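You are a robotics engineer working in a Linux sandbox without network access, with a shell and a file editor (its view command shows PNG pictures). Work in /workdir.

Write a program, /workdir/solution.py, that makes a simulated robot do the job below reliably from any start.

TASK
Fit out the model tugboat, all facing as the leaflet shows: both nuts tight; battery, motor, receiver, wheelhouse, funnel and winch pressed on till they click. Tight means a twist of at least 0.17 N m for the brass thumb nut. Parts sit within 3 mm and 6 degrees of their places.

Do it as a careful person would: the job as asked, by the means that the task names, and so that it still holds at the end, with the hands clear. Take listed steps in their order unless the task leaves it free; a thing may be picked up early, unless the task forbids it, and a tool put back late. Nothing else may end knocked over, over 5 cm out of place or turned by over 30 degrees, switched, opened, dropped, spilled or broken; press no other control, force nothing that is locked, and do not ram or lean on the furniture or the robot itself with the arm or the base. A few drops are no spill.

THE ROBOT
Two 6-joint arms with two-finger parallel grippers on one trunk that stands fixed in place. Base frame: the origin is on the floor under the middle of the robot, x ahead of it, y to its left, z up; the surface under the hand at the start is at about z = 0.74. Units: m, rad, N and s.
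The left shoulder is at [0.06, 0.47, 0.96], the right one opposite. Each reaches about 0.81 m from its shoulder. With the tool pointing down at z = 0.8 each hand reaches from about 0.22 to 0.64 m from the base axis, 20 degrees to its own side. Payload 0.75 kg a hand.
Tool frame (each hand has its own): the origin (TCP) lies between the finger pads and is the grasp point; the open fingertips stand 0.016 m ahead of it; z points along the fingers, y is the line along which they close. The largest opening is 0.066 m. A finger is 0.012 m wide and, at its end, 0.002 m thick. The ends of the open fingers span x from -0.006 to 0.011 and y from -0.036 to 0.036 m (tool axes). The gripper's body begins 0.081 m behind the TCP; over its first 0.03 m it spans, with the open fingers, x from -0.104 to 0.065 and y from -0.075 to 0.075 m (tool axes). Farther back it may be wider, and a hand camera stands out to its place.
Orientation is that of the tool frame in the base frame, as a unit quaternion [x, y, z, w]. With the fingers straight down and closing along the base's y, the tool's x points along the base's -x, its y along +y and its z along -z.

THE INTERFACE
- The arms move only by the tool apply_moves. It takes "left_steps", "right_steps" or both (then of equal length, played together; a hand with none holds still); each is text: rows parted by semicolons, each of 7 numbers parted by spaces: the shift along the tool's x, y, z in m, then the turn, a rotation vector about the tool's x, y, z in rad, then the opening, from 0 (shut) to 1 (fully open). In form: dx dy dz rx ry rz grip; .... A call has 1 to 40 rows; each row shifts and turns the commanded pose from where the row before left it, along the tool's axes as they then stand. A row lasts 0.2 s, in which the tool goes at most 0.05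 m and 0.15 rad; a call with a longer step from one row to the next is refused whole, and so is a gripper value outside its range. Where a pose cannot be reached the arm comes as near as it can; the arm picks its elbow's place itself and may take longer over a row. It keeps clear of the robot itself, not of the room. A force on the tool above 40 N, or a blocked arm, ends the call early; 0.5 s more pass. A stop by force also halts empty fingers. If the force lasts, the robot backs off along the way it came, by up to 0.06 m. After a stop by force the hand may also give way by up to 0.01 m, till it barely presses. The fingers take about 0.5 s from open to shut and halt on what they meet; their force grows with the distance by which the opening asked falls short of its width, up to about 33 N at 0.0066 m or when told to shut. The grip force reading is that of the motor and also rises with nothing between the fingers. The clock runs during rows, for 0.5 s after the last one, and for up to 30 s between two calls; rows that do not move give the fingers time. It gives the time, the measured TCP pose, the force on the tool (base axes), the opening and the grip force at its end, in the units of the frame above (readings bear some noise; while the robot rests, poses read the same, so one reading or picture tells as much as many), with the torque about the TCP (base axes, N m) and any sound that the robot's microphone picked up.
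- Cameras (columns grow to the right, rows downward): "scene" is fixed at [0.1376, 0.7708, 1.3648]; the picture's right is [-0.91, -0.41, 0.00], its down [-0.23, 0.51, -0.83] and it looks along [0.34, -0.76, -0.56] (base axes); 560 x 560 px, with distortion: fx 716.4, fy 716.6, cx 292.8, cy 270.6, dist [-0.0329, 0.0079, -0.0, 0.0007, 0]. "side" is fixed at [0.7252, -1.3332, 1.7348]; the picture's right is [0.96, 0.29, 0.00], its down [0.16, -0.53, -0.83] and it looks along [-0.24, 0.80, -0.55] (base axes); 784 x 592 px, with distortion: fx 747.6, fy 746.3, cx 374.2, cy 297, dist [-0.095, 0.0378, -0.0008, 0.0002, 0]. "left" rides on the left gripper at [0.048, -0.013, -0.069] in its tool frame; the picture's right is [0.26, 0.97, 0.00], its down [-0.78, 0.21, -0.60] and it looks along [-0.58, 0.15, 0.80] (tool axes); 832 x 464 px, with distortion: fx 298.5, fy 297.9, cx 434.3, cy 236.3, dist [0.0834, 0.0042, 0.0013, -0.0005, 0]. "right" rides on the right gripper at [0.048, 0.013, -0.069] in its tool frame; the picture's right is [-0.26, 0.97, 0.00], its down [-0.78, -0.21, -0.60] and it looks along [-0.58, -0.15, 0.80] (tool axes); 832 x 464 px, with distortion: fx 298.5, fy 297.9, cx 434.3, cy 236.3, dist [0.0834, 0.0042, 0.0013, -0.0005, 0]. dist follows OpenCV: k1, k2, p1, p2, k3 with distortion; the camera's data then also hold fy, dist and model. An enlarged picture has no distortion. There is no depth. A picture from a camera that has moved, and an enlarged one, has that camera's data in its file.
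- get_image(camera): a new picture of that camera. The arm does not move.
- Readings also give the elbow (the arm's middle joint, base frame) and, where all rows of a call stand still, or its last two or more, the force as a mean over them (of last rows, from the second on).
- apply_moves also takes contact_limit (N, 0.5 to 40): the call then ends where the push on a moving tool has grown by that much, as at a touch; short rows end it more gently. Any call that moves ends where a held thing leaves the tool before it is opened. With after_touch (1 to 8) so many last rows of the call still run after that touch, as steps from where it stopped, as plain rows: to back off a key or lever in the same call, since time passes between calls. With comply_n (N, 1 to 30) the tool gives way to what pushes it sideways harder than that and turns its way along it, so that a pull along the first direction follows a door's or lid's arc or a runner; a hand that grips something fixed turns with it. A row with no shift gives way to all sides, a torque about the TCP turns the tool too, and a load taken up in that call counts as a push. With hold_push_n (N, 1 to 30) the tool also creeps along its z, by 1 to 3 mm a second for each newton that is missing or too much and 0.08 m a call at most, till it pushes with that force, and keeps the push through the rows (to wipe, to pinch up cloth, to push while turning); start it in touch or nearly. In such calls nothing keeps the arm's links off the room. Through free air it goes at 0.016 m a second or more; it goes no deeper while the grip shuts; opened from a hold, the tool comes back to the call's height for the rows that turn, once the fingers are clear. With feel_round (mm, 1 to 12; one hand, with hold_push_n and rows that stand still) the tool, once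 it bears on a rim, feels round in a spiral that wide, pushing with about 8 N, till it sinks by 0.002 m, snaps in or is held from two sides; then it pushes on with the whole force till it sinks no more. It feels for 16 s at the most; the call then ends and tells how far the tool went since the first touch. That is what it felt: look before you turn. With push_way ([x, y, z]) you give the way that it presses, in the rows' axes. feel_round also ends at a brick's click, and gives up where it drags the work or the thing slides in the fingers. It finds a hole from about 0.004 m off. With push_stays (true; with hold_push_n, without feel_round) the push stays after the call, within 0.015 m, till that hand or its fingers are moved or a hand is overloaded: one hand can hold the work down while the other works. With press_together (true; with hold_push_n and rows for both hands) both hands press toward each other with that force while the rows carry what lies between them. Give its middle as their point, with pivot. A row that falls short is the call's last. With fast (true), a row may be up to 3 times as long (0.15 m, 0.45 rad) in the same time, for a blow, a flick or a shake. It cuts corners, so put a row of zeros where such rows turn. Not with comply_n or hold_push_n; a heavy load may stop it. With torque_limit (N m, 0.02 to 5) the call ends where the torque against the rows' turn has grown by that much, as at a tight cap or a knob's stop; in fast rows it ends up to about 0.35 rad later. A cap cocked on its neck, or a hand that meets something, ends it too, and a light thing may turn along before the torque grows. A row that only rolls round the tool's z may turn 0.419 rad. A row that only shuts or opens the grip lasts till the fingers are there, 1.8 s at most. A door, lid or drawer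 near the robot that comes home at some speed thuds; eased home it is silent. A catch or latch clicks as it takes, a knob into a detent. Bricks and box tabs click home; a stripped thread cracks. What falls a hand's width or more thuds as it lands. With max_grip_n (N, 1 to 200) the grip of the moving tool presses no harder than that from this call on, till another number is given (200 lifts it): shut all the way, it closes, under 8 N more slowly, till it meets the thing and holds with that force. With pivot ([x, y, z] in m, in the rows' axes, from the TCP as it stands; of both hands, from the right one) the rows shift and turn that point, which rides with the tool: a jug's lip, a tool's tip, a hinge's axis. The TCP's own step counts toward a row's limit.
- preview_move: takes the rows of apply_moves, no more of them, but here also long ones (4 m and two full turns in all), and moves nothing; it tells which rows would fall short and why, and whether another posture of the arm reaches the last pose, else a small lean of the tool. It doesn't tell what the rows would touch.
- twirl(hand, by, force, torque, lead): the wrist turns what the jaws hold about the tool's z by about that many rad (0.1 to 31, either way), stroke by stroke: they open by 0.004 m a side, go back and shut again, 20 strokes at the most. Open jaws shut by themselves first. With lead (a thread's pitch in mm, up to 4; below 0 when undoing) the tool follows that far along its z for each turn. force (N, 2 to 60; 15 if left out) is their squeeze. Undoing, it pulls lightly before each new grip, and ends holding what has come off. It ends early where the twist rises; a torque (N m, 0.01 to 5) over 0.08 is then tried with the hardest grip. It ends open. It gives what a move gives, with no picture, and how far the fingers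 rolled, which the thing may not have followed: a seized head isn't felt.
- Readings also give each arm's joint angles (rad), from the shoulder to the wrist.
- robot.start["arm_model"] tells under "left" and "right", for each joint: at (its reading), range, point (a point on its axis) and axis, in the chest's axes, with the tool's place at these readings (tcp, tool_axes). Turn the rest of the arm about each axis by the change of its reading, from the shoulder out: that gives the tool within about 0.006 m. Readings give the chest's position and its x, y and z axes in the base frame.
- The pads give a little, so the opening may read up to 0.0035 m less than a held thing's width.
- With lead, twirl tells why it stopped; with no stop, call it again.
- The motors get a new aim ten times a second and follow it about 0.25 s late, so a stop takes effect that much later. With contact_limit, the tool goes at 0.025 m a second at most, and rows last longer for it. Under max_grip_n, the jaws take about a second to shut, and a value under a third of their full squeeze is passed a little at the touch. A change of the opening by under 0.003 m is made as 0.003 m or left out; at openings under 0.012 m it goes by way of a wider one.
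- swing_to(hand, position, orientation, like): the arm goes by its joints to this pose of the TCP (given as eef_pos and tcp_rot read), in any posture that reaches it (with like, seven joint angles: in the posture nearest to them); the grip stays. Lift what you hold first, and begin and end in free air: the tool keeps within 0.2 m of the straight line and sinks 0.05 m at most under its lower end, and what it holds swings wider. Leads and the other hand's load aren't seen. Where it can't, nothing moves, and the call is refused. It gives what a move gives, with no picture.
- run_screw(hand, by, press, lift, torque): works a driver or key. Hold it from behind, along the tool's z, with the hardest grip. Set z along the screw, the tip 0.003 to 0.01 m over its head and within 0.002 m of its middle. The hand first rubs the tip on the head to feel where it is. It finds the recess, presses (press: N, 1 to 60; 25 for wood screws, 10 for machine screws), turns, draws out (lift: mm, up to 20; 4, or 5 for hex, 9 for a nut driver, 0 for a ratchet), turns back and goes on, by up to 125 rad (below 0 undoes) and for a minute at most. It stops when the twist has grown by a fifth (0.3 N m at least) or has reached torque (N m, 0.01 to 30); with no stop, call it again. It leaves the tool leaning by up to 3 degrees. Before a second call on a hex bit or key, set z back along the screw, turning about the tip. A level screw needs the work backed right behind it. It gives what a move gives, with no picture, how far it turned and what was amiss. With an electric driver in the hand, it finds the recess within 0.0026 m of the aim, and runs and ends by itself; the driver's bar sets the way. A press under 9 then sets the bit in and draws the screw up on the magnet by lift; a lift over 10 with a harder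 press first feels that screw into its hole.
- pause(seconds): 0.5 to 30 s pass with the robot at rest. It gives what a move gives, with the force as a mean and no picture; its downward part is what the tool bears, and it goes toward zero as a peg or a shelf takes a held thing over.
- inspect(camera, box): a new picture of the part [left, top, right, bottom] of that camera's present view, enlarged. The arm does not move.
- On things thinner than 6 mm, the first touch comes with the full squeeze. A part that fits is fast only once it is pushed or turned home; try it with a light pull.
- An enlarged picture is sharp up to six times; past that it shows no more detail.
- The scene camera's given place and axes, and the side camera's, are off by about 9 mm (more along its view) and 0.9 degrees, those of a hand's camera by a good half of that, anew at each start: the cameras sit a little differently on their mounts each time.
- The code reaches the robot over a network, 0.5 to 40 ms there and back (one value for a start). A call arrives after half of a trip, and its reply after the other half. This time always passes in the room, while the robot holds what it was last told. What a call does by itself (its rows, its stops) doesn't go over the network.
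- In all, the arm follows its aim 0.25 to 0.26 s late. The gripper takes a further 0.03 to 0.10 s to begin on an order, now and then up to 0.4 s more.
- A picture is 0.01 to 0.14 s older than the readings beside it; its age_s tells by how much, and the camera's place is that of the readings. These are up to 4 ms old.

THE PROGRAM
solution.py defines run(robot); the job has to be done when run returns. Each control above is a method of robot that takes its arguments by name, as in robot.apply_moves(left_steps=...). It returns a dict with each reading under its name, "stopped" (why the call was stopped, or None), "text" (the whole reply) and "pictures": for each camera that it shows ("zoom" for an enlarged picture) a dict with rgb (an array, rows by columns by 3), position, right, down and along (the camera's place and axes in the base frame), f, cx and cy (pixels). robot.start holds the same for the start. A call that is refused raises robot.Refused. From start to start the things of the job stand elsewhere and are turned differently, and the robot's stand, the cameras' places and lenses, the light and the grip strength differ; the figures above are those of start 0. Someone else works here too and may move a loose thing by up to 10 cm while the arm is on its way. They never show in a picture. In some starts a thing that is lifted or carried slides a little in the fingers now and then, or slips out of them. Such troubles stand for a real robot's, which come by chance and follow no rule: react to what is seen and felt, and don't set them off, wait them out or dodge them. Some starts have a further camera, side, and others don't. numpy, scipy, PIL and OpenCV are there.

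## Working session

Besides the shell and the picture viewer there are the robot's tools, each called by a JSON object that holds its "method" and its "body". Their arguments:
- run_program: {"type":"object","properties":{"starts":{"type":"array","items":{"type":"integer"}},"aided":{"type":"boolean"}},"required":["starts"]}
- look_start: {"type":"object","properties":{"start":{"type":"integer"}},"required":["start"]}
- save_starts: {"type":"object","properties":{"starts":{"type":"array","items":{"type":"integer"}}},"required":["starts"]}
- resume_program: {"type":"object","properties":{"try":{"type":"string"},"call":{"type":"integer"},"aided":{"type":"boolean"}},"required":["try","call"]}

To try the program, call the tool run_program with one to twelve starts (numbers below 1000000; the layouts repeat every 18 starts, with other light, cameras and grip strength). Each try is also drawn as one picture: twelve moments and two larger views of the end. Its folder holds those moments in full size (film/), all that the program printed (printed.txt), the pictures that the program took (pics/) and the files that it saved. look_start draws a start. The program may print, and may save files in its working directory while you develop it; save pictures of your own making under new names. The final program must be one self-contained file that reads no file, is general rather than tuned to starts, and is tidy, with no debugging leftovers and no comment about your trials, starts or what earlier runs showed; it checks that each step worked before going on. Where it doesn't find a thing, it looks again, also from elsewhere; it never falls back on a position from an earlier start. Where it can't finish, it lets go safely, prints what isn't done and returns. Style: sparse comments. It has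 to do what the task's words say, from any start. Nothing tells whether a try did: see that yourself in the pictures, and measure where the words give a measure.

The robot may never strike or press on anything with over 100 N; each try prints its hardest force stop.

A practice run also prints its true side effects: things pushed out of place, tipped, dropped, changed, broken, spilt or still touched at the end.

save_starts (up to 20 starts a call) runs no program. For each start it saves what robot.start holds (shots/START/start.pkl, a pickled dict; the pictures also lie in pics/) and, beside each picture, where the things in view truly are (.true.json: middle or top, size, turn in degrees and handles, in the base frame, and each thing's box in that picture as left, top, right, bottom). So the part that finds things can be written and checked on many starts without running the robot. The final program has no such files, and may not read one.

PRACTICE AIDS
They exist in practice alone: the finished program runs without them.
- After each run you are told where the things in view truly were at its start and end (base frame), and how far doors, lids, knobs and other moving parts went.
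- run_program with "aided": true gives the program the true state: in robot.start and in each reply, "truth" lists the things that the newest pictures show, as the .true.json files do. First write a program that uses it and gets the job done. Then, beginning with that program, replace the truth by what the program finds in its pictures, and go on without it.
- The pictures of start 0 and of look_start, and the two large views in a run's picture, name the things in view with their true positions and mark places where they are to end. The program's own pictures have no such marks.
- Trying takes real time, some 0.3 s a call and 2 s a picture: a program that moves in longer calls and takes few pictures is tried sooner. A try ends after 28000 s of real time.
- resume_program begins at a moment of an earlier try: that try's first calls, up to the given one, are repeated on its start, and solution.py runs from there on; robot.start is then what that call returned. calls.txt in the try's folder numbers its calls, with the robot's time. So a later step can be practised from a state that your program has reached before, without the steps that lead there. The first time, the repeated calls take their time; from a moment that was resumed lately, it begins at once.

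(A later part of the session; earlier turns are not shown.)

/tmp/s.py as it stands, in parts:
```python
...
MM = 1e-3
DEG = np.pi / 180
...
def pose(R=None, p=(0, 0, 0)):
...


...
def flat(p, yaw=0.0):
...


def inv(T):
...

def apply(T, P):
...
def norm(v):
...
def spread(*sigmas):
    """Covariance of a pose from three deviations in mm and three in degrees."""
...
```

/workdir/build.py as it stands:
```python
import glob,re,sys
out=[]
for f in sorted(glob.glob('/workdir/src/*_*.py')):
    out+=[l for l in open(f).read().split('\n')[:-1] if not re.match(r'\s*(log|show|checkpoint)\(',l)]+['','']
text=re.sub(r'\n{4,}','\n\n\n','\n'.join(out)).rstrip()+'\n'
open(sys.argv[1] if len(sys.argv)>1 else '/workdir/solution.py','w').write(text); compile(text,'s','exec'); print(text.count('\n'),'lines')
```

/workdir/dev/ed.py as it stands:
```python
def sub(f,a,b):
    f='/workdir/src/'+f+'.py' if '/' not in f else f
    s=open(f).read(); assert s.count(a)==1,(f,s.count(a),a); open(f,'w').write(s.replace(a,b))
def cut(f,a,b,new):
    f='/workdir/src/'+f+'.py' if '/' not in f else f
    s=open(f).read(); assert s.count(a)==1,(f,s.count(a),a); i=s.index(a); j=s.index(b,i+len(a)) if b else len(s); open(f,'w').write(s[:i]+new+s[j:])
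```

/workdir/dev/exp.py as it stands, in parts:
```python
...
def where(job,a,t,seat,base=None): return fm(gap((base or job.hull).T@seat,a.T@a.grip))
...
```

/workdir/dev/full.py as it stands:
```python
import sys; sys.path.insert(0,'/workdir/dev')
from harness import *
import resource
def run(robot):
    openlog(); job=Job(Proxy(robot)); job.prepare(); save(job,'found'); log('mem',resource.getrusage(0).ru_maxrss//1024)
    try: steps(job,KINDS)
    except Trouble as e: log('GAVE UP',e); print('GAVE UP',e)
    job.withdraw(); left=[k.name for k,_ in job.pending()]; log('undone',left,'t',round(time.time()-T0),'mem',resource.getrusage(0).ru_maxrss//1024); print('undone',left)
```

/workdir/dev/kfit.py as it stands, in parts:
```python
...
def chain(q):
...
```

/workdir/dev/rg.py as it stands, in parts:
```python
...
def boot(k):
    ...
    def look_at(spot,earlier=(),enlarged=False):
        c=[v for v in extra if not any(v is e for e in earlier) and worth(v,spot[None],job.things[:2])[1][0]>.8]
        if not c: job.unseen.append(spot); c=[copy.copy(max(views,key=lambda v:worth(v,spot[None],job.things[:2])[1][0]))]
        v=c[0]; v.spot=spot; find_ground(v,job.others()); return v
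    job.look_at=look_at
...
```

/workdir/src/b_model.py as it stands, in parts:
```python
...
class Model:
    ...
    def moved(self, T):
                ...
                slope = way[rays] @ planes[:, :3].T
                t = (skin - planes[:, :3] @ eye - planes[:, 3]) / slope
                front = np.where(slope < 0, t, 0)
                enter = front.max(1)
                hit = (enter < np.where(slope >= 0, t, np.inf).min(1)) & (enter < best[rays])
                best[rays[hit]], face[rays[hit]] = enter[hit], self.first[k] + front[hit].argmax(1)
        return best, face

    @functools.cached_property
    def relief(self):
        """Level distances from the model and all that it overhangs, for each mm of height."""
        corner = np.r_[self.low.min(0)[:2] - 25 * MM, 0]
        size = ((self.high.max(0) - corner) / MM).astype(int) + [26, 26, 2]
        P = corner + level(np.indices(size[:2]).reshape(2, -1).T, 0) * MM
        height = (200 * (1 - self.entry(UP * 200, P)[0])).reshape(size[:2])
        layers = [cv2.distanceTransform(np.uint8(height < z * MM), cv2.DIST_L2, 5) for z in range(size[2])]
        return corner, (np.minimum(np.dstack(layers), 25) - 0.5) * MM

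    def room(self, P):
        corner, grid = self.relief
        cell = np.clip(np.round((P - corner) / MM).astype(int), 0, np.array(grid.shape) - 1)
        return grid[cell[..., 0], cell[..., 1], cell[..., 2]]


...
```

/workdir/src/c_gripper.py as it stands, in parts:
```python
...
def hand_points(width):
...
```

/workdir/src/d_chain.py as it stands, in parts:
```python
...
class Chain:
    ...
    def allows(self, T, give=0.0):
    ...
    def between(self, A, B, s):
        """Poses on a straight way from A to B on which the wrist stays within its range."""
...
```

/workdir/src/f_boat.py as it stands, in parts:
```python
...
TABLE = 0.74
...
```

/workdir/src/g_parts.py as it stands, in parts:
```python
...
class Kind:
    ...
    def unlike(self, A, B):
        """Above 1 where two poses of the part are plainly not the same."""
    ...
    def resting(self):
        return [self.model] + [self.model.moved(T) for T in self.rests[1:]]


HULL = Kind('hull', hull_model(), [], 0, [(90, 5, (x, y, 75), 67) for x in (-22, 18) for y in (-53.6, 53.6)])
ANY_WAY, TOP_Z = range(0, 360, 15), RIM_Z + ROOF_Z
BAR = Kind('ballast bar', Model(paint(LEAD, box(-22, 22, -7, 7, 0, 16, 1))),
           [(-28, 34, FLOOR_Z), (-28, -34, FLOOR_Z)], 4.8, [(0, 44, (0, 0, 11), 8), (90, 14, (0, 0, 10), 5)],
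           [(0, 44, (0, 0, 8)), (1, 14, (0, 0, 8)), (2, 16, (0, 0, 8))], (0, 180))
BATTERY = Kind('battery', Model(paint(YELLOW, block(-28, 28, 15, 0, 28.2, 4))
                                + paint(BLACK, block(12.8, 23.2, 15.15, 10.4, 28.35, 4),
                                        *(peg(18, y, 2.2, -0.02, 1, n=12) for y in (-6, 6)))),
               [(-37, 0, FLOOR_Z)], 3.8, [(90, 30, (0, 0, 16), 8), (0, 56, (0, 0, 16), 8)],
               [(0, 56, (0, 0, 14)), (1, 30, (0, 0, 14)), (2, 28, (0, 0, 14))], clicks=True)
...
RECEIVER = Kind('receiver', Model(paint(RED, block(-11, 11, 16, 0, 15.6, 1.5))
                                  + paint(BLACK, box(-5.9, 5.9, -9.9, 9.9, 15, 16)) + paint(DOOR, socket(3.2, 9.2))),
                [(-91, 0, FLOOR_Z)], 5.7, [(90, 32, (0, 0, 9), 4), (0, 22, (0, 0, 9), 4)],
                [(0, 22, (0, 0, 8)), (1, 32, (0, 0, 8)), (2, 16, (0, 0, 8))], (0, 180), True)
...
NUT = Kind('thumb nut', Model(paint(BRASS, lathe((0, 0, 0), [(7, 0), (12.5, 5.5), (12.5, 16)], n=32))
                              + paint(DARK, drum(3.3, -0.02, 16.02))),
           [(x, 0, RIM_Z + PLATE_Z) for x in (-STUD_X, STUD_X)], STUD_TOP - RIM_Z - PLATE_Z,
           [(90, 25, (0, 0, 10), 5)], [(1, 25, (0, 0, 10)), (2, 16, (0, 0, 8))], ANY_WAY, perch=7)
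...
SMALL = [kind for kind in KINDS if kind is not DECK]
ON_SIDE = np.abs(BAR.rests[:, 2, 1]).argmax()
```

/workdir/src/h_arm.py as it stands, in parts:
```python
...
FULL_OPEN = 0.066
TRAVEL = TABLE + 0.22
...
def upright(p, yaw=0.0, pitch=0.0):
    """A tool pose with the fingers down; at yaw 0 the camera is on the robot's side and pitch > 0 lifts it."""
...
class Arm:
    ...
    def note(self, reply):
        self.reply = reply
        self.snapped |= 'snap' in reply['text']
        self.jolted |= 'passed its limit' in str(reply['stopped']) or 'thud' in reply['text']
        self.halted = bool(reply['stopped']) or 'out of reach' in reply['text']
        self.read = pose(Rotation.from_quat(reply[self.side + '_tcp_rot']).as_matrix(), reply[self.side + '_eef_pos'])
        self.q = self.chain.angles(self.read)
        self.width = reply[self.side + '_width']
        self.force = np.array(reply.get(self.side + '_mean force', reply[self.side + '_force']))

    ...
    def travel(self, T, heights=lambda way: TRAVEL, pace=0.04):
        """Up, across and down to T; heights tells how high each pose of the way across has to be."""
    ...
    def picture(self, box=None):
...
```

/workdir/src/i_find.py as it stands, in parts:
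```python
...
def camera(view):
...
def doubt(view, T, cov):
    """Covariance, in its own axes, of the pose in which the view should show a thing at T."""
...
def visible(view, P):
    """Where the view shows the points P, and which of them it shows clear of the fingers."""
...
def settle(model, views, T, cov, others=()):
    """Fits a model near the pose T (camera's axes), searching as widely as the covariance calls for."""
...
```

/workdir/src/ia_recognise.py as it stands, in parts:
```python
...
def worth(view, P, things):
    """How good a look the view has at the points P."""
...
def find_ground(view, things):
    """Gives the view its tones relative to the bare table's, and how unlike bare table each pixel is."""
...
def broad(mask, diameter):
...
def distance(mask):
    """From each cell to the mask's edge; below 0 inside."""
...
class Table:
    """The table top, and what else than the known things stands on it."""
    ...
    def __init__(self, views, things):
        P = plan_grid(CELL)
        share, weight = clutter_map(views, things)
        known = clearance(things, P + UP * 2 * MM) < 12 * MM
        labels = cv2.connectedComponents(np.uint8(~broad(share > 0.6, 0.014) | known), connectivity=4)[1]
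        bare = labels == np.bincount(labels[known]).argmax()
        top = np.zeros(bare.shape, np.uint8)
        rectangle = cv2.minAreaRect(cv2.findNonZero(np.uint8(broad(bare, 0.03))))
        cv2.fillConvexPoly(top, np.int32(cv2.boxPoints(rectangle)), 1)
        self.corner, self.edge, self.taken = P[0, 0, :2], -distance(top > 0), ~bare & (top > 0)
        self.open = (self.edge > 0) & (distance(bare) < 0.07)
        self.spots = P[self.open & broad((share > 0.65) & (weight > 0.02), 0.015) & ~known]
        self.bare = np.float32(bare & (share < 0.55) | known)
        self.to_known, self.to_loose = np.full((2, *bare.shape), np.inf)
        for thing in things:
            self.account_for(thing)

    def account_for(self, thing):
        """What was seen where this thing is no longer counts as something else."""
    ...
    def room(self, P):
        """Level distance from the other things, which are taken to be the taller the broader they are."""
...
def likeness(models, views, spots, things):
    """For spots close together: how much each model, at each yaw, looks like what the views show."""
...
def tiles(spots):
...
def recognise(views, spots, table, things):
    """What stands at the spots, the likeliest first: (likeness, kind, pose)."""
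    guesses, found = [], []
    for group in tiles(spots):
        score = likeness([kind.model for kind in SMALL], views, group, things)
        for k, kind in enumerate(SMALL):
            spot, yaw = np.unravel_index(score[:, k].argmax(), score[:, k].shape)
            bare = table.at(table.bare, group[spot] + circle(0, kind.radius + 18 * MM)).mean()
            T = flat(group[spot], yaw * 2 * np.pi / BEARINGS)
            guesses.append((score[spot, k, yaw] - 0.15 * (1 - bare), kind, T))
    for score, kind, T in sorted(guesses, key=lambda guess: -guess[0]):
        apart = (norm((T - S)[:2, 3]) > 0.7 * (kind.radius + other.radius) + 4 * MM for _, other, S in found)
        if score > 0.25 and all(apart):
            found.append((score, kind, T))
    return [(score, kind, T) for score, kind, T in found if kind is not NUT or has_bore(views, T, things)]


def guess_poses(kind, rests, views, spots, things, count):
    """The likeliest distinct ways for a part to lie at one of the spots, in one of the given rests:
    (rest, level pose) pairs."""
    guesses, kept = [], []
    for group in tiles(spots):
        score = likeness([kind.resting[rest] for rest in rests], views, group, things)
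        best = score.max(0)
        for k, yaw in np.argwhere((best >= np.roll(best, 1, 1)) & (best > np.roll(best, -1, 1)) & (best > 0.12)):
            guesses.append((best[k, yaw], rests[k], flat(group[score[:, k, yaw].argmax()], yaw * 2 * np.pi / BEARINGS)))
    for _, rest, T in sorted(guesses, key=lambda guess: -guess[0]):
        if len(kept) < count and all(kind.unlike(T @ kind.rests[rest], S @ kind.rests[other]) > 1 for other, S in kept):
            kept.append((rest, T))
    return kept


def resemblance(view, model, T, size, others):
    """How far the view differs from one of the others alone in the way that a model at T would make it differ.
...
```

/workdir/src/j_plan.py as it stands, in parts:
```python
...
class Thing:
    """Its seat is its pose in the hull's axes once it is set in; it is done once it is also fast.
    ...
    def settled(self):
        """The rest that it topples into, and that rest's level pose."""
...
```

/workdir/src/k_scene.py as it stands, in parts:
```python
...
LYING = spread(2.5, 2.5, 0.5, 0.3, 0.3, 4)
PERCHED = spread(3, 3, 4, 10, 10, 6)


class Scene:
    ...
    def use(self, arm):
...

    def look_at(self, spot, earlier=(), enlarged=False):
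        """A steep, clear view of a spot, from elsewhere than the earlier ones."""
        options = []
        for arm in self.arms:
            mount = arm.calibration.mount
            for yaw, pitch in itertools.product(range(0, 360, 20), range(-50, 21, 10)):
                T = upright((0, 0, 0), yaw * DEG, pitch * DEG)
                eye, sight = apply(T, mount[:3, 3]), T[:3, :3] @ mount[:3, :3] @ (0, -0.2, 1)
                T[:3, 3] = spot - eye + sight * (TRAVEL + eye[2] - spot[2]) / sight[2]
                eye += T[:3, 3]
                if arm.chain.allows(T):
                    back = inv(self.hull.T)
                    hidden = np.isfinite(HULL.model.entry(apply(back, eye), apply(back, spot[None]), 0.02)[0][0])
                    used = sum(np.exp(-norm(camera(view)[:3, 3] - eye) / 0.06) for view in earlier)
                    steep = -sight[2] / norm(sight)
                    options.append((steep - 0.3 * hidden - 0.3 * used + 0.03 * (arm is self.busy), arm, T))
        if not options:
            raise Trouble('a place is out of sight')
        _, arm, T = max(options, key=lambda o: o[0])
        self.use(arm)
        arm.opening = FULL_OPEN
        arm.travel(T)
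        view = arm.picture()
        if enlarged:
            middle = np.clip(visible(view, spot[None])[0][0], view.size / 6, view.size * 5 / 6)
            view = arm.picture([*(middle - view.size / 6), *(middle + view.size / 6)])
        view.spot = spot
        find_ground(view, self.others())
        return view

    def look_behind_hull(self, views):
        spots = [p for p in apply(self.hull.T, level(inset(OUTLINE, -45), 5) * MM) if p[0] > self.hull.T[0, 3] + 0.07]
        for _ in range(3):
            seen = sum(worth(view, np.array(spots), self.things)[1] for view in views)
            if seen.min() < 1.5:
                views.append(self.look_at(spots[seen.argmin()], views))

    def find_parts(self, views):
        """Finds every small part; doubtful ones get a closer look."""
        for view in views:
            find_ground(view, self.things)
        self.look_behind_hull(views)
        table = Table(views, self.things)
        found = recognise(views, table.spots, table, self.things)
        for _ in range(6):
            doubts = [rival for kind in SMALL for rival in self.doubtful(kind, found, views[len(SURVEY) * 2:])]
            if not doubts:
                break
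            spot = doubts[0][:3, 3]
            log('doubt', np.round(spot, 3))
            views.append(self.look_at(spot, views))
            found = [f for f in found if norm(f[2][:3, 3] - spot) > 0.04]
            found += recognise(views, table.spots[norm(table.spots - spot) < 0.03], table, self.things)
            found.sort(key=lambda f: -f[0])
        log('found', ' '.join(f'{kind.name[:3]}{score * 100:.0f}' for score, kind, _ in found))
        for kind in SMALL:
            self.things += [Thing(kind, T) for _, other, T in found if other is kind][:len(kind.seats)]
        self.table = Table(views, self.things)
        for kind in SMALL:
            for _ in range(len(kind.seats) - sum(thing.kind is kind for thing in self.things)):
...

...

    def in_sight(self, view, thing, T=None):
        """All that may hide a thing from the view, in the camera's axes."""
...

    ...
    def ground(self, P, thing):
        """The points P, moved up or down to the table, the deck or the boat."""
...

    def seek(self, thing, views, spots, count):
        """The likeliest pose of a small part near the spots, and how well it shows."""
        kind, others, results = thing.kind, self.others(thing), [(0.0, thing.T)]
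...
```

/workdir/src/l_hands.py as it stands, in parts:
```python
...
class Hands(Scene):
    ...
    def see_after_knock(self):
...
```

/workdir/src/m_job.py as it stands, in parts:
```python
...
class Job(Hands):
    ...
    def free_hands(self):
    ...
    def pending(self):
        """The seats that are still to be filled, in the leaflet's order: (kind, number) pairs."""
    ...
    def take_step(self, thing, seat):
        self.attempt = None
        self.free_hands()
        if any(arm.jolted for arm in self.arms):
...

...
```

View /workdir/v/a.png

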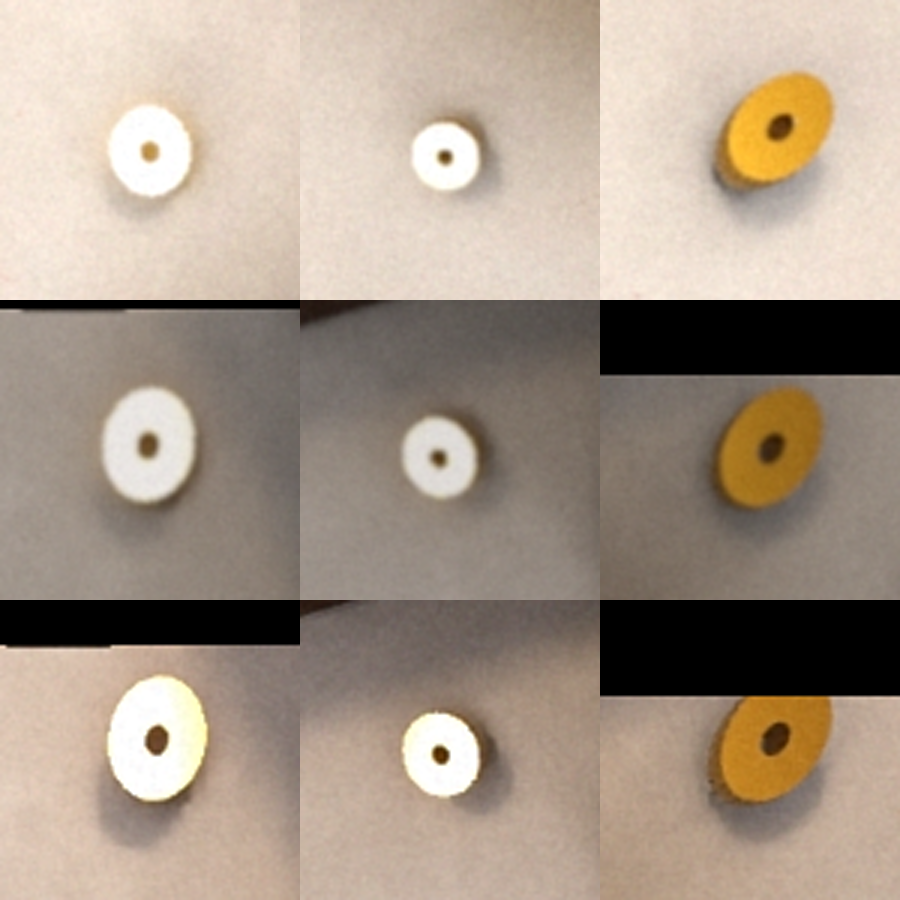

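```bash
cd /workdir; sed -n 1,128p src/b_model.py; grep -n "hand_points" -A12 src/c_gripper.py | head -40; grep -n "BRASS\b.*=\|DARK.*=" src/*.py | head
```

```text
# ---------------------------------------------------------------- shapes

TABLE_GREY, DARK, BLACK, FLOOR = (135, 135, 140), (30, 30, 28), (48, 48, 52), (218, 216, 205)
FRAME, BRASS, STEEL, LEAD = (160, 160, 155), (195, 140, 25), (170, 165, 158), (122, 122, 126)
GREEN, CREAM, WHITE, WOOD = (88, 128, 98), (245, 232, 195), (232, 225, 208), (150, 100, 52)
RED, YELLOW, BLUE, ORANGE = (185, 42, 38), (222, 178, 28), (52, 84, 185), (200, 105, 45)
ROPE, HULL_RED, LINING, DOOR = (205, 165, 105), (160, 58, 52), (235, 215, 175), (80, 45, 28)


def box(x0, x1, y0, y1, z0, z1, bevel=0.0):
    corners = np.array(list(itertools.product((x0, x1), (y0, y1), (z0, z1))), float)
    if not bevel:
        return corners
    inward = np.sign(corners.mean(0) - corners) * bevel
    return np.vstack([corners + inward * (1 - axis) for axis in np.eye(3)])


def circle(centre, r, axis=2, n=24):
    a = np.arange(n) * 2 * np.pi / n
    return np.roll(np.c_[r * np.cos(a), r * np.sin(a), 0 * a], axis + 1, 1) + centre


def lathe(centre, profile, axis=2, n=24):
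    return np.vstack([circle(np.eye(3)[axis] * h + centre, r, axis, n) for r, h in profile])


def block(x0, x1, width, z0, z1, bevel):
    return np.vstack([box(x0, x1, -width, width, z0, z1 - bevel),
                      box(x0 + bevel, x1 - bevel, bevel - width, width - bevel, z1, z1)[::2]])


def roller(z, r, a, b, bevel, axis, n=24):
    return lathe((0, 0, z), [(r - bevel, a), (r, a + bevel), (r, b - bevel), (r - bevel, b)], axis, n)


def drum(r, z0, z1):
    return lathe((0, 0, 0), [(r, z0), (r, z1)], n=32)


def level(outline, z):
    return np.c_[outline, np.full(len(outline), z)]


def paint(colour, *solids):
    return [(s, colour) for s in solids]


class Model:
    """Coloured convex solids and closed lines on them, given in mm. Blanks have no edges of their own."""

    skin = 0.0

    def __init__(self, solids=(), lines=(), blanks=()):
        self.painted, self.solids = solids, [points * MM for points, _ in (*solids, *blanks)]
        self.facets, tones, ends, faces = [], [], [], []
        count = 0
        for k, (points, colour) in enumerate((*solids, *blanks)):
            hull = ConvexHull(points * MM)
            eq = hull.equations
            self.facets.append(eq[np.unique(np.round(eq, 6), axis=0, return_index=True)[1]])
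            tones.append(np.log(np.outer(0.72 + 0.28 * self.facets[-1][:, 2], colour) + 24))
            if k >= len(solids):
                continue
            for f, side in itertools.product(range(len(eq)), range(3)):
                g = hull.neighbors[f, side]
                if f < g and eq[f, :3] @ eq[g, :3] < 0.9995:
                    ends.append(np.delete(hull.simplices[f], side) + count)
                    faces.append((eq[f, :3], eq[g, :3]))
            count += len(points)
        for line in lines:
            n = len(line)
            for i in range(n if n > 2 else 1):
                ends.append((count + i, count + (i + 1) % n))
                faces.append(np.zeros((2, 3)))
            count += n
        self.points = np.vstack([*(s for s, _ in solids), *lines, np.zeros((0, 3))]) * MM
        self.ends = np.array(ends, int).reshape(-1, 2)
        self.faces = np.array(faces).reshape(-1, 2, 3)
        self.smooth = (self.faces[:, 0] * self.faces[:, 1]).sum(1) > 0.8
        self.planes = np.vstack(self.facets).astype(np.float32)
        self.first = np.cumsum([0, *map(len, self.facets[:-1])])
        self.tones = np.vstack(tones)
        self.low = np.array([s.min(0) for s in self.solids])
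        self.high = np.array([s.max(0) for s in self.solids])

    def moved(self, T):
        return Model([(apply(T, points * MM) / MM, colour) for points, colour in self.painted])

    def entry(self, eye, P, skin=0.0):
        """How far along the way from eye to each of P (1 at P) the model is met, and on which face."""
        if len(P) > 9000:
            parts = (self.entry(eye, part, skin) for part in np.array_split(P, 4))
            return tuple(np.concatenate(a) for a in zip(*parts))
        best, face = np.full(len(P), np.inf), np.zeros(len(P), int)
        way = P - eye
        with np.errstate(divide='ignore', invalid='ignore'):
            enter, leave = 0, np.inf
            for axis, step in enumerate((1 / way.T).astype(np.float32)):
                a = (self.low[:, axis, None] - skin - eye[axis]).astype(np.float32) * step
                b = (self.high[:, axis, None] + skin - eye[axis]).astype(np.float32) * step
                enter, leave = np.maximum(enter, np.minimum(a, b)), np.minimum(leave, np.maximum(a, b))
            near = enter <= leave
            for k in np.flatnonzero(near.any(1)):
                rays = np.flatnonzero(near[k])
                planes = self.facets[k]
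                slope = way[rays] @ planes[:, :3].T
                t = (skin - planes[:, :3] @ eye - planes[:, 3]) / slope
                front = np.where(slope < 0, t, 0)
                enter = front.max(1)
                hit = (enter < np.where(slope >= 0, t, np.inf).min(1)) & (enter < best[rays])
                best[rays[hit]], face[rays[hit]] = enter[hit], self.first[k] + front[hit].argmax(1)
        return best, face

    def relief(self):
        """Level distances from the model and all that it overhangs, for each mm of height."""
        corner = np.r_[self.low.min(0)[:2] - 25 * MM, 0]
        size = ((self.high.max(0) - corner) / MM).astype(int) + [26, 26, 2]
        P = corner + level(np.indices(size[:2]).reshape(2, -1).T, 0) * MM
        height = (200 * (1 - self.entry(UP * 200, P)[0])).reshape(size[:2])
        layers = [cv2.distanceTransform(np.uint8(height < z * MM), cv2.DIST_L2, 5) for z in range(size[2])]
        return corner, (np.minimum(np.dstack(layers), 25) - 0.5) * MM

    def room(self, P):
        corner, grid = self.relief
        cell = np.clip(np.round((P - corner) / MM).astype(int), 0, np.array(grid.shape) - 1)
57:def hand_points(width):
58-    one = FINGER_POINTS + [0, width / 2, 0]
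59-    return np.vstack([one, one * [1, -1, 1], BODY_POINTS])
60-
src/b_model.py:5:TABLE_GREY, DARK, BLACK, FLOOR = (135, 135, 140), (30, 30, 28), (48, 48, 52), (218, 216, 205)
src/b_model.py:6:FRAME, BRASS, STEEL, LEAD = (160, 160, 155), (195, 140, 25), (170, 165, 158), (122, 122, 126)
src/f_boat.py:51:        solids += paint(BRASS, peg(-19, s * 6, 1.9, FLOOR_Z, 45.5, n=12))
src/g_parts.py:92:NUT = Kind('thumb nut', Model(paint(BRASS, lathe((0, 0, 0), [(7, 0), (12.5, 5.5), (12.5, 16)], n=32))
```

```bash
cd /workdir/dev; cat > e1.py <<'EOF'
from ed import *
sub('b_model','''    def entry(self, eye, P, skin=0.0):''','''    @functools.cached_property
    def glinting(self):
        """The model as it looks when its level tops mirror the lamp."""
        other, tops = copy.copy(self), (self.planes[:, 2] > 0.99) & (self.tones.max(1) > np.log(120))
        other.tones = np.where(tops[:, None], np.log(255 + 24), self.tones)
        return other

    def entry(self, eye, P, skin=0.0):''')
sub('g_parts','''        return [self.model] + [self.model.moved(T) for T in self.rests[1:]]
''','''        return [self.model] + [self.model.moved(T) for T in self.rests[1:]]

    def looks(self, rest):
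        return [self.resting[rest], self.resting[rest].glinting] if self is NUT else [self.resting[rest]]
''')
sub('g_parts','''ON_SIDE =''','''VIVID = (BATTERY, RECEIVER)
ON_SIDE =''')
sub('ia_recognise','(distance(bare) < 0.07)','(distance(bare) < 0.09)')
sub('ia_recognise','''    guesses, kept = [], []
    for group in tiles(spots):
        score = likeness([kind.resting[rest] for rest in rests], views, group, things)
''','''    guesses, kept = [], []
    rests, models = zip(*((rest, model) for rest in rests for model in kind.looks(rest)))
    for group in tiles(spots):
        score = likeness(models, views, group, things)
''')
sub('ia_recognise','if score > 0.25 and all(apart)','if score > 0.22 and all(apart)')
cut('k_scene','    def look_at(self, spot','    def look_behind_hull','''    def outlooks(self, spot, earlier):
        """The poses from which a hand can look at a spot: (merit, arm, pose)."""
        for arm, yaw, pitch in itertools.product(self.arms, range(0, 360, 20), range(-50, 21, 10)):
            T, mount = upright((0, 0, 0), yaw * DEG, pitch * DEG), arm.calibration.mount
            eye, sight = apply(T, mount[:3, 3]), T[:3, :3] @ mount[:3, :3] @ (0, -0.2, 1)
            T[:3, 3] = spot - eye + sight * (TRAVEL + eye[2] - spot[2]) / sight[2]
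            eye += T[:3, 3]
            if arm.chain.allows(T) and self.table.room(apply(T, hand_points(FULL_OPEN))).min() > 0.02:
                back = inv(self.hull.T)
                hidden = np.isfinite(HULL.model.entry(apply(back, eye), apply(back, spot[None]), 0.02)[0][0])
                used = sum(np.exp(-norm(camera(view)[:3, 3] - eye) / 0.06) for view in earlier)
                yield -sight[2] / norm(sight) - 0.3 * hidden - 0.3 * used + 0.03 * (arm is self.busy), arm, T

    def look_at(self, spot, earlier=(), enlarged=False):
        """A steep, clear view of a spot, or of the nearest one that allows it, from elsewhere than the earlier ones."""
        options = []
        for share in np.linspace(0, 1, 16):
            options = options or list(self.outlooks(spot + share * (WORKPLACE - spot), earlier))
        _, arm, T = max(options, key=lambda option: option[0])
        self.use(arm)
        arm.opening = FULL_OPEN
        arm.travel(T)
        view = arm.picture()
        if enlarged:
            middle = np.clip(visible(view, spot[None])[0][0], view.size / 6, view.size * 5 / 6)
            view = arm.picture([*(middle - view.size / 6), *(middle + view.size / 6)])
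        find_ground(view, self.others())
        return view

''')
sub('k_scene','''PERCHED = spread(3, 3, 4, 10, 10, 6)
''','''PERCHED = spread(3, 3, 4, 10, 10, 6)
WORKPLACE = np.array([0.35, 0, TABLE])
''')
cut('k_scene','    def find_parts(self, views):','    def in_sight','''    def identify(self, views, spots):
        """What stands at the spots, by its looks and its edges: (score, kind, pose)."""
        guesses, found = recognise(views, spots, self.table, self.things), []
        for kind in SMALL:
            for score, _, T in [guess for guess in guesses if guess[1] is kind][:len(kind.seats) + 3]:
                found.append((score + self.bear_out(Thing(kind, T), 0, T, views, 3)[0] / 2, kind, T))
        return found

    def find_parts(self, views):
        """Finds every small part; doubtful ones get a closer look."""
        for view in views:
            find_ground(view, self.things)
        self.table = Table(views, self.things)
        self.look_behind_hull(views)
        self.table = Table(views, self.things)
        found, looked = self.identify(views, self.table.spots), []
        for _ in range(6):
            doubts = [spot for kind in SMALL for spot in doubtful(kind, found)
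                      if all(norm(spot - other) > 0.03 for other in looked)]
            if not doubts:
                break
            log('doubt', np.round(doubts[0], 3))
            looked.append(doubts[0])
            views.append(self.look_at(doubts[0], views))
            found = [f for f in found if norm(f[2][:3, 3] - doubts[0]) > 0.03]
            found += self.identify(views, self.table.spots[norm(self.table.spots - doubts[0]) < 0.025])
        log('found', ' '.join(f'{kind.name[:3]}{score * 100:.0f}' for score, kind, _ in sorted(found, key=lambda f: -f[0])))
        for kind in SMALL:
            poses = [T for score, T in ranked(kind, found) if score > 0.66]
            for k in range(len(kind.seats)):
                thing = Thing(kind, poses[k] if k < len(poses) else flat(WORKPLACE))
                thing.lost = k >= len(poses)
                self.things.append(thing)
        self.table = Table(views, self.others())

''')
cut('k_scene','    def seek(self, thing','''        log('seek\'''','''    def bear_out(self, thing, rest, T, views, count=2):
        """How well the best views bear out that a part lies in a rest at T, and its fitted pose.
        Vivid colours score high even on a mere picture of something else."""
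        kind, others, scores = thing.kind, self.others(thing), []
        points, cov = apply(T, kind.resting[rest].points), LYING if T[2, 3] < TABLE + 4 * MM else PERCHED
        for view in sorted(views, key=lambda view: worth(view, points, others)[1].mean())[-count:]:
            around, fits = self.in_sight(view, thing, T), []
            for model in kind.looks(rest):
                found = settle(model, [view], inv(camera(view)) @ T, doubt(view, T, cov), around)
                fits.append((found.support / 2 + resemblance(view, model, found.T, kind.size + 7 * MM, around), found))
            score, found = max(fits, key=lambda pair: pair[0])
            scores.append(score)
        return np.mean(scores) - 0.25 * (kind in VIVID), camera(view) @ found.T @ kind.rests[rest]

    def seek(self, thing, views, spots, count):
        """The likeliest pose of a small part near the spots, and how well it shows."""
        kind, results = thing.kind, [(0.0, thing.T)]
        rests = [k for k in range(len(kind.rests)) if (kind, k) != (BAR, ON_SIDE)] if thing.fallen else [thing.rest]
        guesses = guess_poses(kind, rests, views, self.ground(spots, thing), self.others(thing), count)
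        if not thing.lost:
            guesses.append(thing.settled())
        for rest, T in guesses:
            score, T = self.bear_out(thing, rest, T, views)
            known = not thing.lost and kind.unlike(T, thing.T) < 1
            doubts = sum(norm(spot - apply(T, kind.middle)) < 0.025 for spot in thing.missed)
            results.append((score - 0.1 * doubts + 0.02 * (rest == 0) + 0.06 * known, T))
''')
sub('ia_recognise','''def guess_poses(''','''def ranked(kind, found):
    return sorted(((score, T) for score, other, T in found if other is kind), key=lambda pair: -pair[0])


def doubtful(kind, found):
    """The places of the last part of a kind and of its rival, if it shows poorly or they are hard to choose between."""
    pair = ranked(kind, found)[len(kind.seats) - 1:][:2]
    clear = pair and pair[0][0] > max([0.78] + [score + 0.15 for score, _ in pair[1:]])
    return [] if clear else [T[:3, 3] for score, T in pair if score > 0.5]


def guess_poses(''')
sub('ia_recognise','ranked = sorted(((worth','best = sorted(((worth')
sub('ia_recognise','''    for weight, i in ranked[:5]:
        if weight <= 0.2 * ranked[0][0]:''','''    for weight, i in best[:5]:
        if weight <= 0.2 * best[0][0]:''')
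sub('l_hands','''        sought = (norm(P - spot) < radius) & (self.table.edge > 0) & (self.table.other > 0)
        spots = P[(boat | broad(odd, 0.009)) & sought]''','''        spots = P[(boat | broad(odd, 0.009)) & (norm(P - spot) < radius) & self.table.open]''')
sub('l_hands','''                thing.T, thing.lost = T, False
''','''                thing.T, thing.lost = T, False
                if thing.kind in SMALL:
                    self.table.account_for(thing)
''')
sub('h_arm','held, snapped, jolted = None, False, False','held, snapped, jolted, knocks = None, False, False, 0')
sub('h_arm','''        self.jolted |= 'passed its limit' in str(reply['stopped']) or 'thud' in reply['text']
''','''        knocked = 'passed its limit' in str(reply['stopped'])
        self.knocks += knocked
        self.jolted |= knocked or 'thud' in reply['text']
''')
sub('m_job','''            self.see_after_knock()
''','''            if thing.seat is None and thing.kind in SMALL:
                thing.lost = thing.fallen = True
            self.see_after_knock()
''')
sub('m_job','''        while self.pending()[:1] == [(kind, number)]:
            thing.steps += 1
            if thing.steps > 36 or thing.give > 3:''','''        self.arms[0].knocks = self.arms[1].knocks = 0
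        while self.pending()[:1] == [(kind, number)]:
            thing.steps += 1
            if thing.steps > 36 or thing.give > 3 or sum(arm.knocks for arm in self.arms) > 4:''')
sub('/workdir/dev/rg.py','v=c[0]; v.spot=spot; find','v=c[0]; job.outlook_count=len(list(job.outlooks(spot,earlier))); assert job.outlook_count or print("no outlook",spot) or 1; find')
EOF
python3 e1.py; grep -n "passed its limit" -r ../runs/04[2-7]*/log.txt | cut -c1-260 | head -20; printf "96\n106\n" | xargs -P2 -n1 python3 rg.py
```

```text
../runs/042_start18/log.txt:278:  #331 apply_moves {'hold_push_n': 27} | heard: snap stopped in row 6 (left hand): the force on the tool passed its limit at 40 N (the readings are from after the stop); the commanded pose is now the measured one
../runs/042_start23/log.txt:876:  #995 apply_moves {} | stopped in row 21 (right hand): the force on the tool passed its limit at 40 N (the readings are from after the stop); the commanded pose is now the measured one
../runs/043_start34/log.txt:915:  #995 apply_moves {'hold_push_n': 27} | stopped in row 4 (left hand): the force on the tool passed its limit at 40 N (the readings are from after the stop); the commanded pose is now the measured one
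106 L16 71s off 4 doubts 1 unseen 2 thu131 fun123 win122 thu114 bat107 ser104 rec100 whe100 bal92 bal91 mot71 bat58 rec54 bat47 bat45 mot45 win44 rec36 rec36 bal31 ba 
96 L6 82s off 4 doubts 0 unseen 0 thu130 ser127 fun124 win123 thu118 rec113 bat111 bal99 whe98 bal95 mot88 bat62 bat59 bat57 rec53 bal50 bal44 rec43 rec43 bal41 
```

```bash
cd /workdir/dev; cat > e1.py <<'EOF'
from ed import *
sub('m_job','''        self.attempt = None
        self.free_hands()''','''        fetching, self.attempt = self.attempt and self.attempt[0] is thing, None
        self.free_hands()''')
sub('m_job','if thing.seat is None and thing.kind in SMALL:\n                thing.lost','if fetching and thing.seat is None and thing.kind in SMALL:\n                thing.lost')
EOF
python3 e1.py; seq 0 14 | timeout 575 xargs -P2 -n1 python3 rg.py
```

```text
0 L0 80s off 4 doubts 0 unseen 1 thu131 rec119 win116 fun115 bat115 ser111 thu107 mot106 whe104 bal92 bal88 bat63 bat63 fun57 bat55 win53 bal48 bal44 rec42 thu42 r 
1 L1 86s off 4 doubts 0 unseen 1 thu145 thu126 rec123 bat123 ser123 win120 whe103 fun101 mot97 bal85 bal80 bat57 bat54 bal52 bat47 mot45 bal45 win40 rec36 rec35 wi 
2 L2 80s off 4 doubts 0 unseen 2 thu131 thu130 ser125 win124 rec122 bat116 fun114 whe111 mot102 bal97 bal84 bat64 bat62 bat60 rec55 bal45 mot45 rec43 bal41 bal38 r 
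3 L3 85s off 5 doubts 0 unseen 0 thu135 fun120 rec119 bal113 bat112 thu110 win110 ser108 whe105 bal88 mot85 bat62 bat60 rec58 bat58 bal48 bal44 bal43 rec40 rec40 
4 L4 83s off 6 doubts 0 unseen 1 thu125 fun121 win120 thu119 ser112 bat108 rec108 bal102 whe99 bal97 mot90 bat65 bat63 bat59 rec52 bal48 mot46 rec44 bal38 rec33 ba 
5 L5 93s off 3 doubts 0 unseen 0 thu130 rec124 ser115 bat114 whe113 thu111 win106 bal105 mot102 bal96 fun92 bat66 bat62 bat61 rec48 bal46 rec45 mot44 thu43 rec38 b 
6 L6 79s off 4 doubts 0 unseen 0 thu129 ser127 fun126 win124 rec122 thu118 bat113 whe103 bal99 bal93 mot92 bat58 bat58 bat57 thu51 mot47 rec44 bal44 rec42 bal38 ba 
7 L7 98s off 6 doubts 0 unseen 1 thu137 thu135 rec120 bat119 win111 ser110 fun106 whe104 bal96 mot93 bal80 bat61 bat60 bat59 bal49 whe48 bal47 rec44 bal44 rec42 re 
8 L8 73s off 2 doubts 0 unseen 0 thu130 fun128 rec121 thu119 bat116 win114 whe107 mot105 bal103 ser100 bal87 bat66 bat60 bat58 bal46 rec45 bal37 bal36 rec35 rec34 
9 L9 86s off 5 doubts 0 unseen 2 thu139 thu135 bat119 fun117 ser114 rec114 win107 bal97 bal93 whe88 mot86 bat63 bal62 bat58 fun58 rec53 bal45 bal44 bat41 rec41 rec 
10 L10 85s off 6 doubts 0 unseen 0 thu141 fun124 thu120 ser117 bat112 win112 rec110 mot108 whe101 bal94 bal90 bat60 bat59 bat55 rec51 thu49 bal48 bal43 bal43 rec38 r 
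11 L11 90s off 2 doubts 0 unseen 0 rec123 thu122 bat121 thu120 fun120 win119 ser116 bal102 whe100 bal98 mot96 bat63 bat62 bal62 bat61 bal49 rec47 whe44 rec39 rec38 b 
12 L12 74s off 4 doubts 0 unseen 0 thu131 bat122 rec119 ser119 thu117 win115 fun107 mot105 whe101 bal91 bal79 bat65 bat59 bal55 bat55 rec48 rec45 rec42 bal34 thu34 
```

```bash
cd /workdir; pkill -f rg.py; python3 build.py /tmp/s.py; awk 'length>120' /tmp/s.py; cp dev/full.py solution.py; cat L.sh
```

```text
2471 lines
#!/bin/bash
# compact log: L.sh run [width] 
grep -hE "^(=====|plan|room|LOST|STUCK|GAVE|  REFUSED|TROUBLE|again|doubt|END)|#[0-9]+ " runs/$1/log.txt | grep -v "^ *\[" | sed -E -e 's/apply_moves //; s/the commanded pose.*//; s/ballast //; s/stopped in row/stop/; s/tool went since the first touch//; s/it sank and bears again, or is held from two sides/sank/' -e "s/\{'hold_push_n': ([0-9]*)\}/p\1/; s/\{'hold_push_n': 5, 'feel_round': 4\}/feel/; s/\{'torque_limit': ([0-9.]*)\}.*torque grew.*/tq\1/" -e 's/^plan [a-z ]* (left|right) w ([0-9]*) tilt (-?[0-9]*) skew (-?[0-9]*) cost ([0-9.]*) .*/\1 \2 t\3 s\4 c\5/; s/ s0 / /; s/left/L/; s/right/R/; s/: the force on the tool passed its limit at/ /; s/ \(the readings.*//; s/\| heard: //; s/ is not where it was//; s/\((L|R) hand\)//; s/call //; s/the fingers missed.*/missed/; s/=====//' | cut -c1-${2:-90} | awk '/^ [a-z ]* [0-9]+ t [0-9]+/{printf "\n"} {printf "%s | ", $0}' | tr -s ' '; echo
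```

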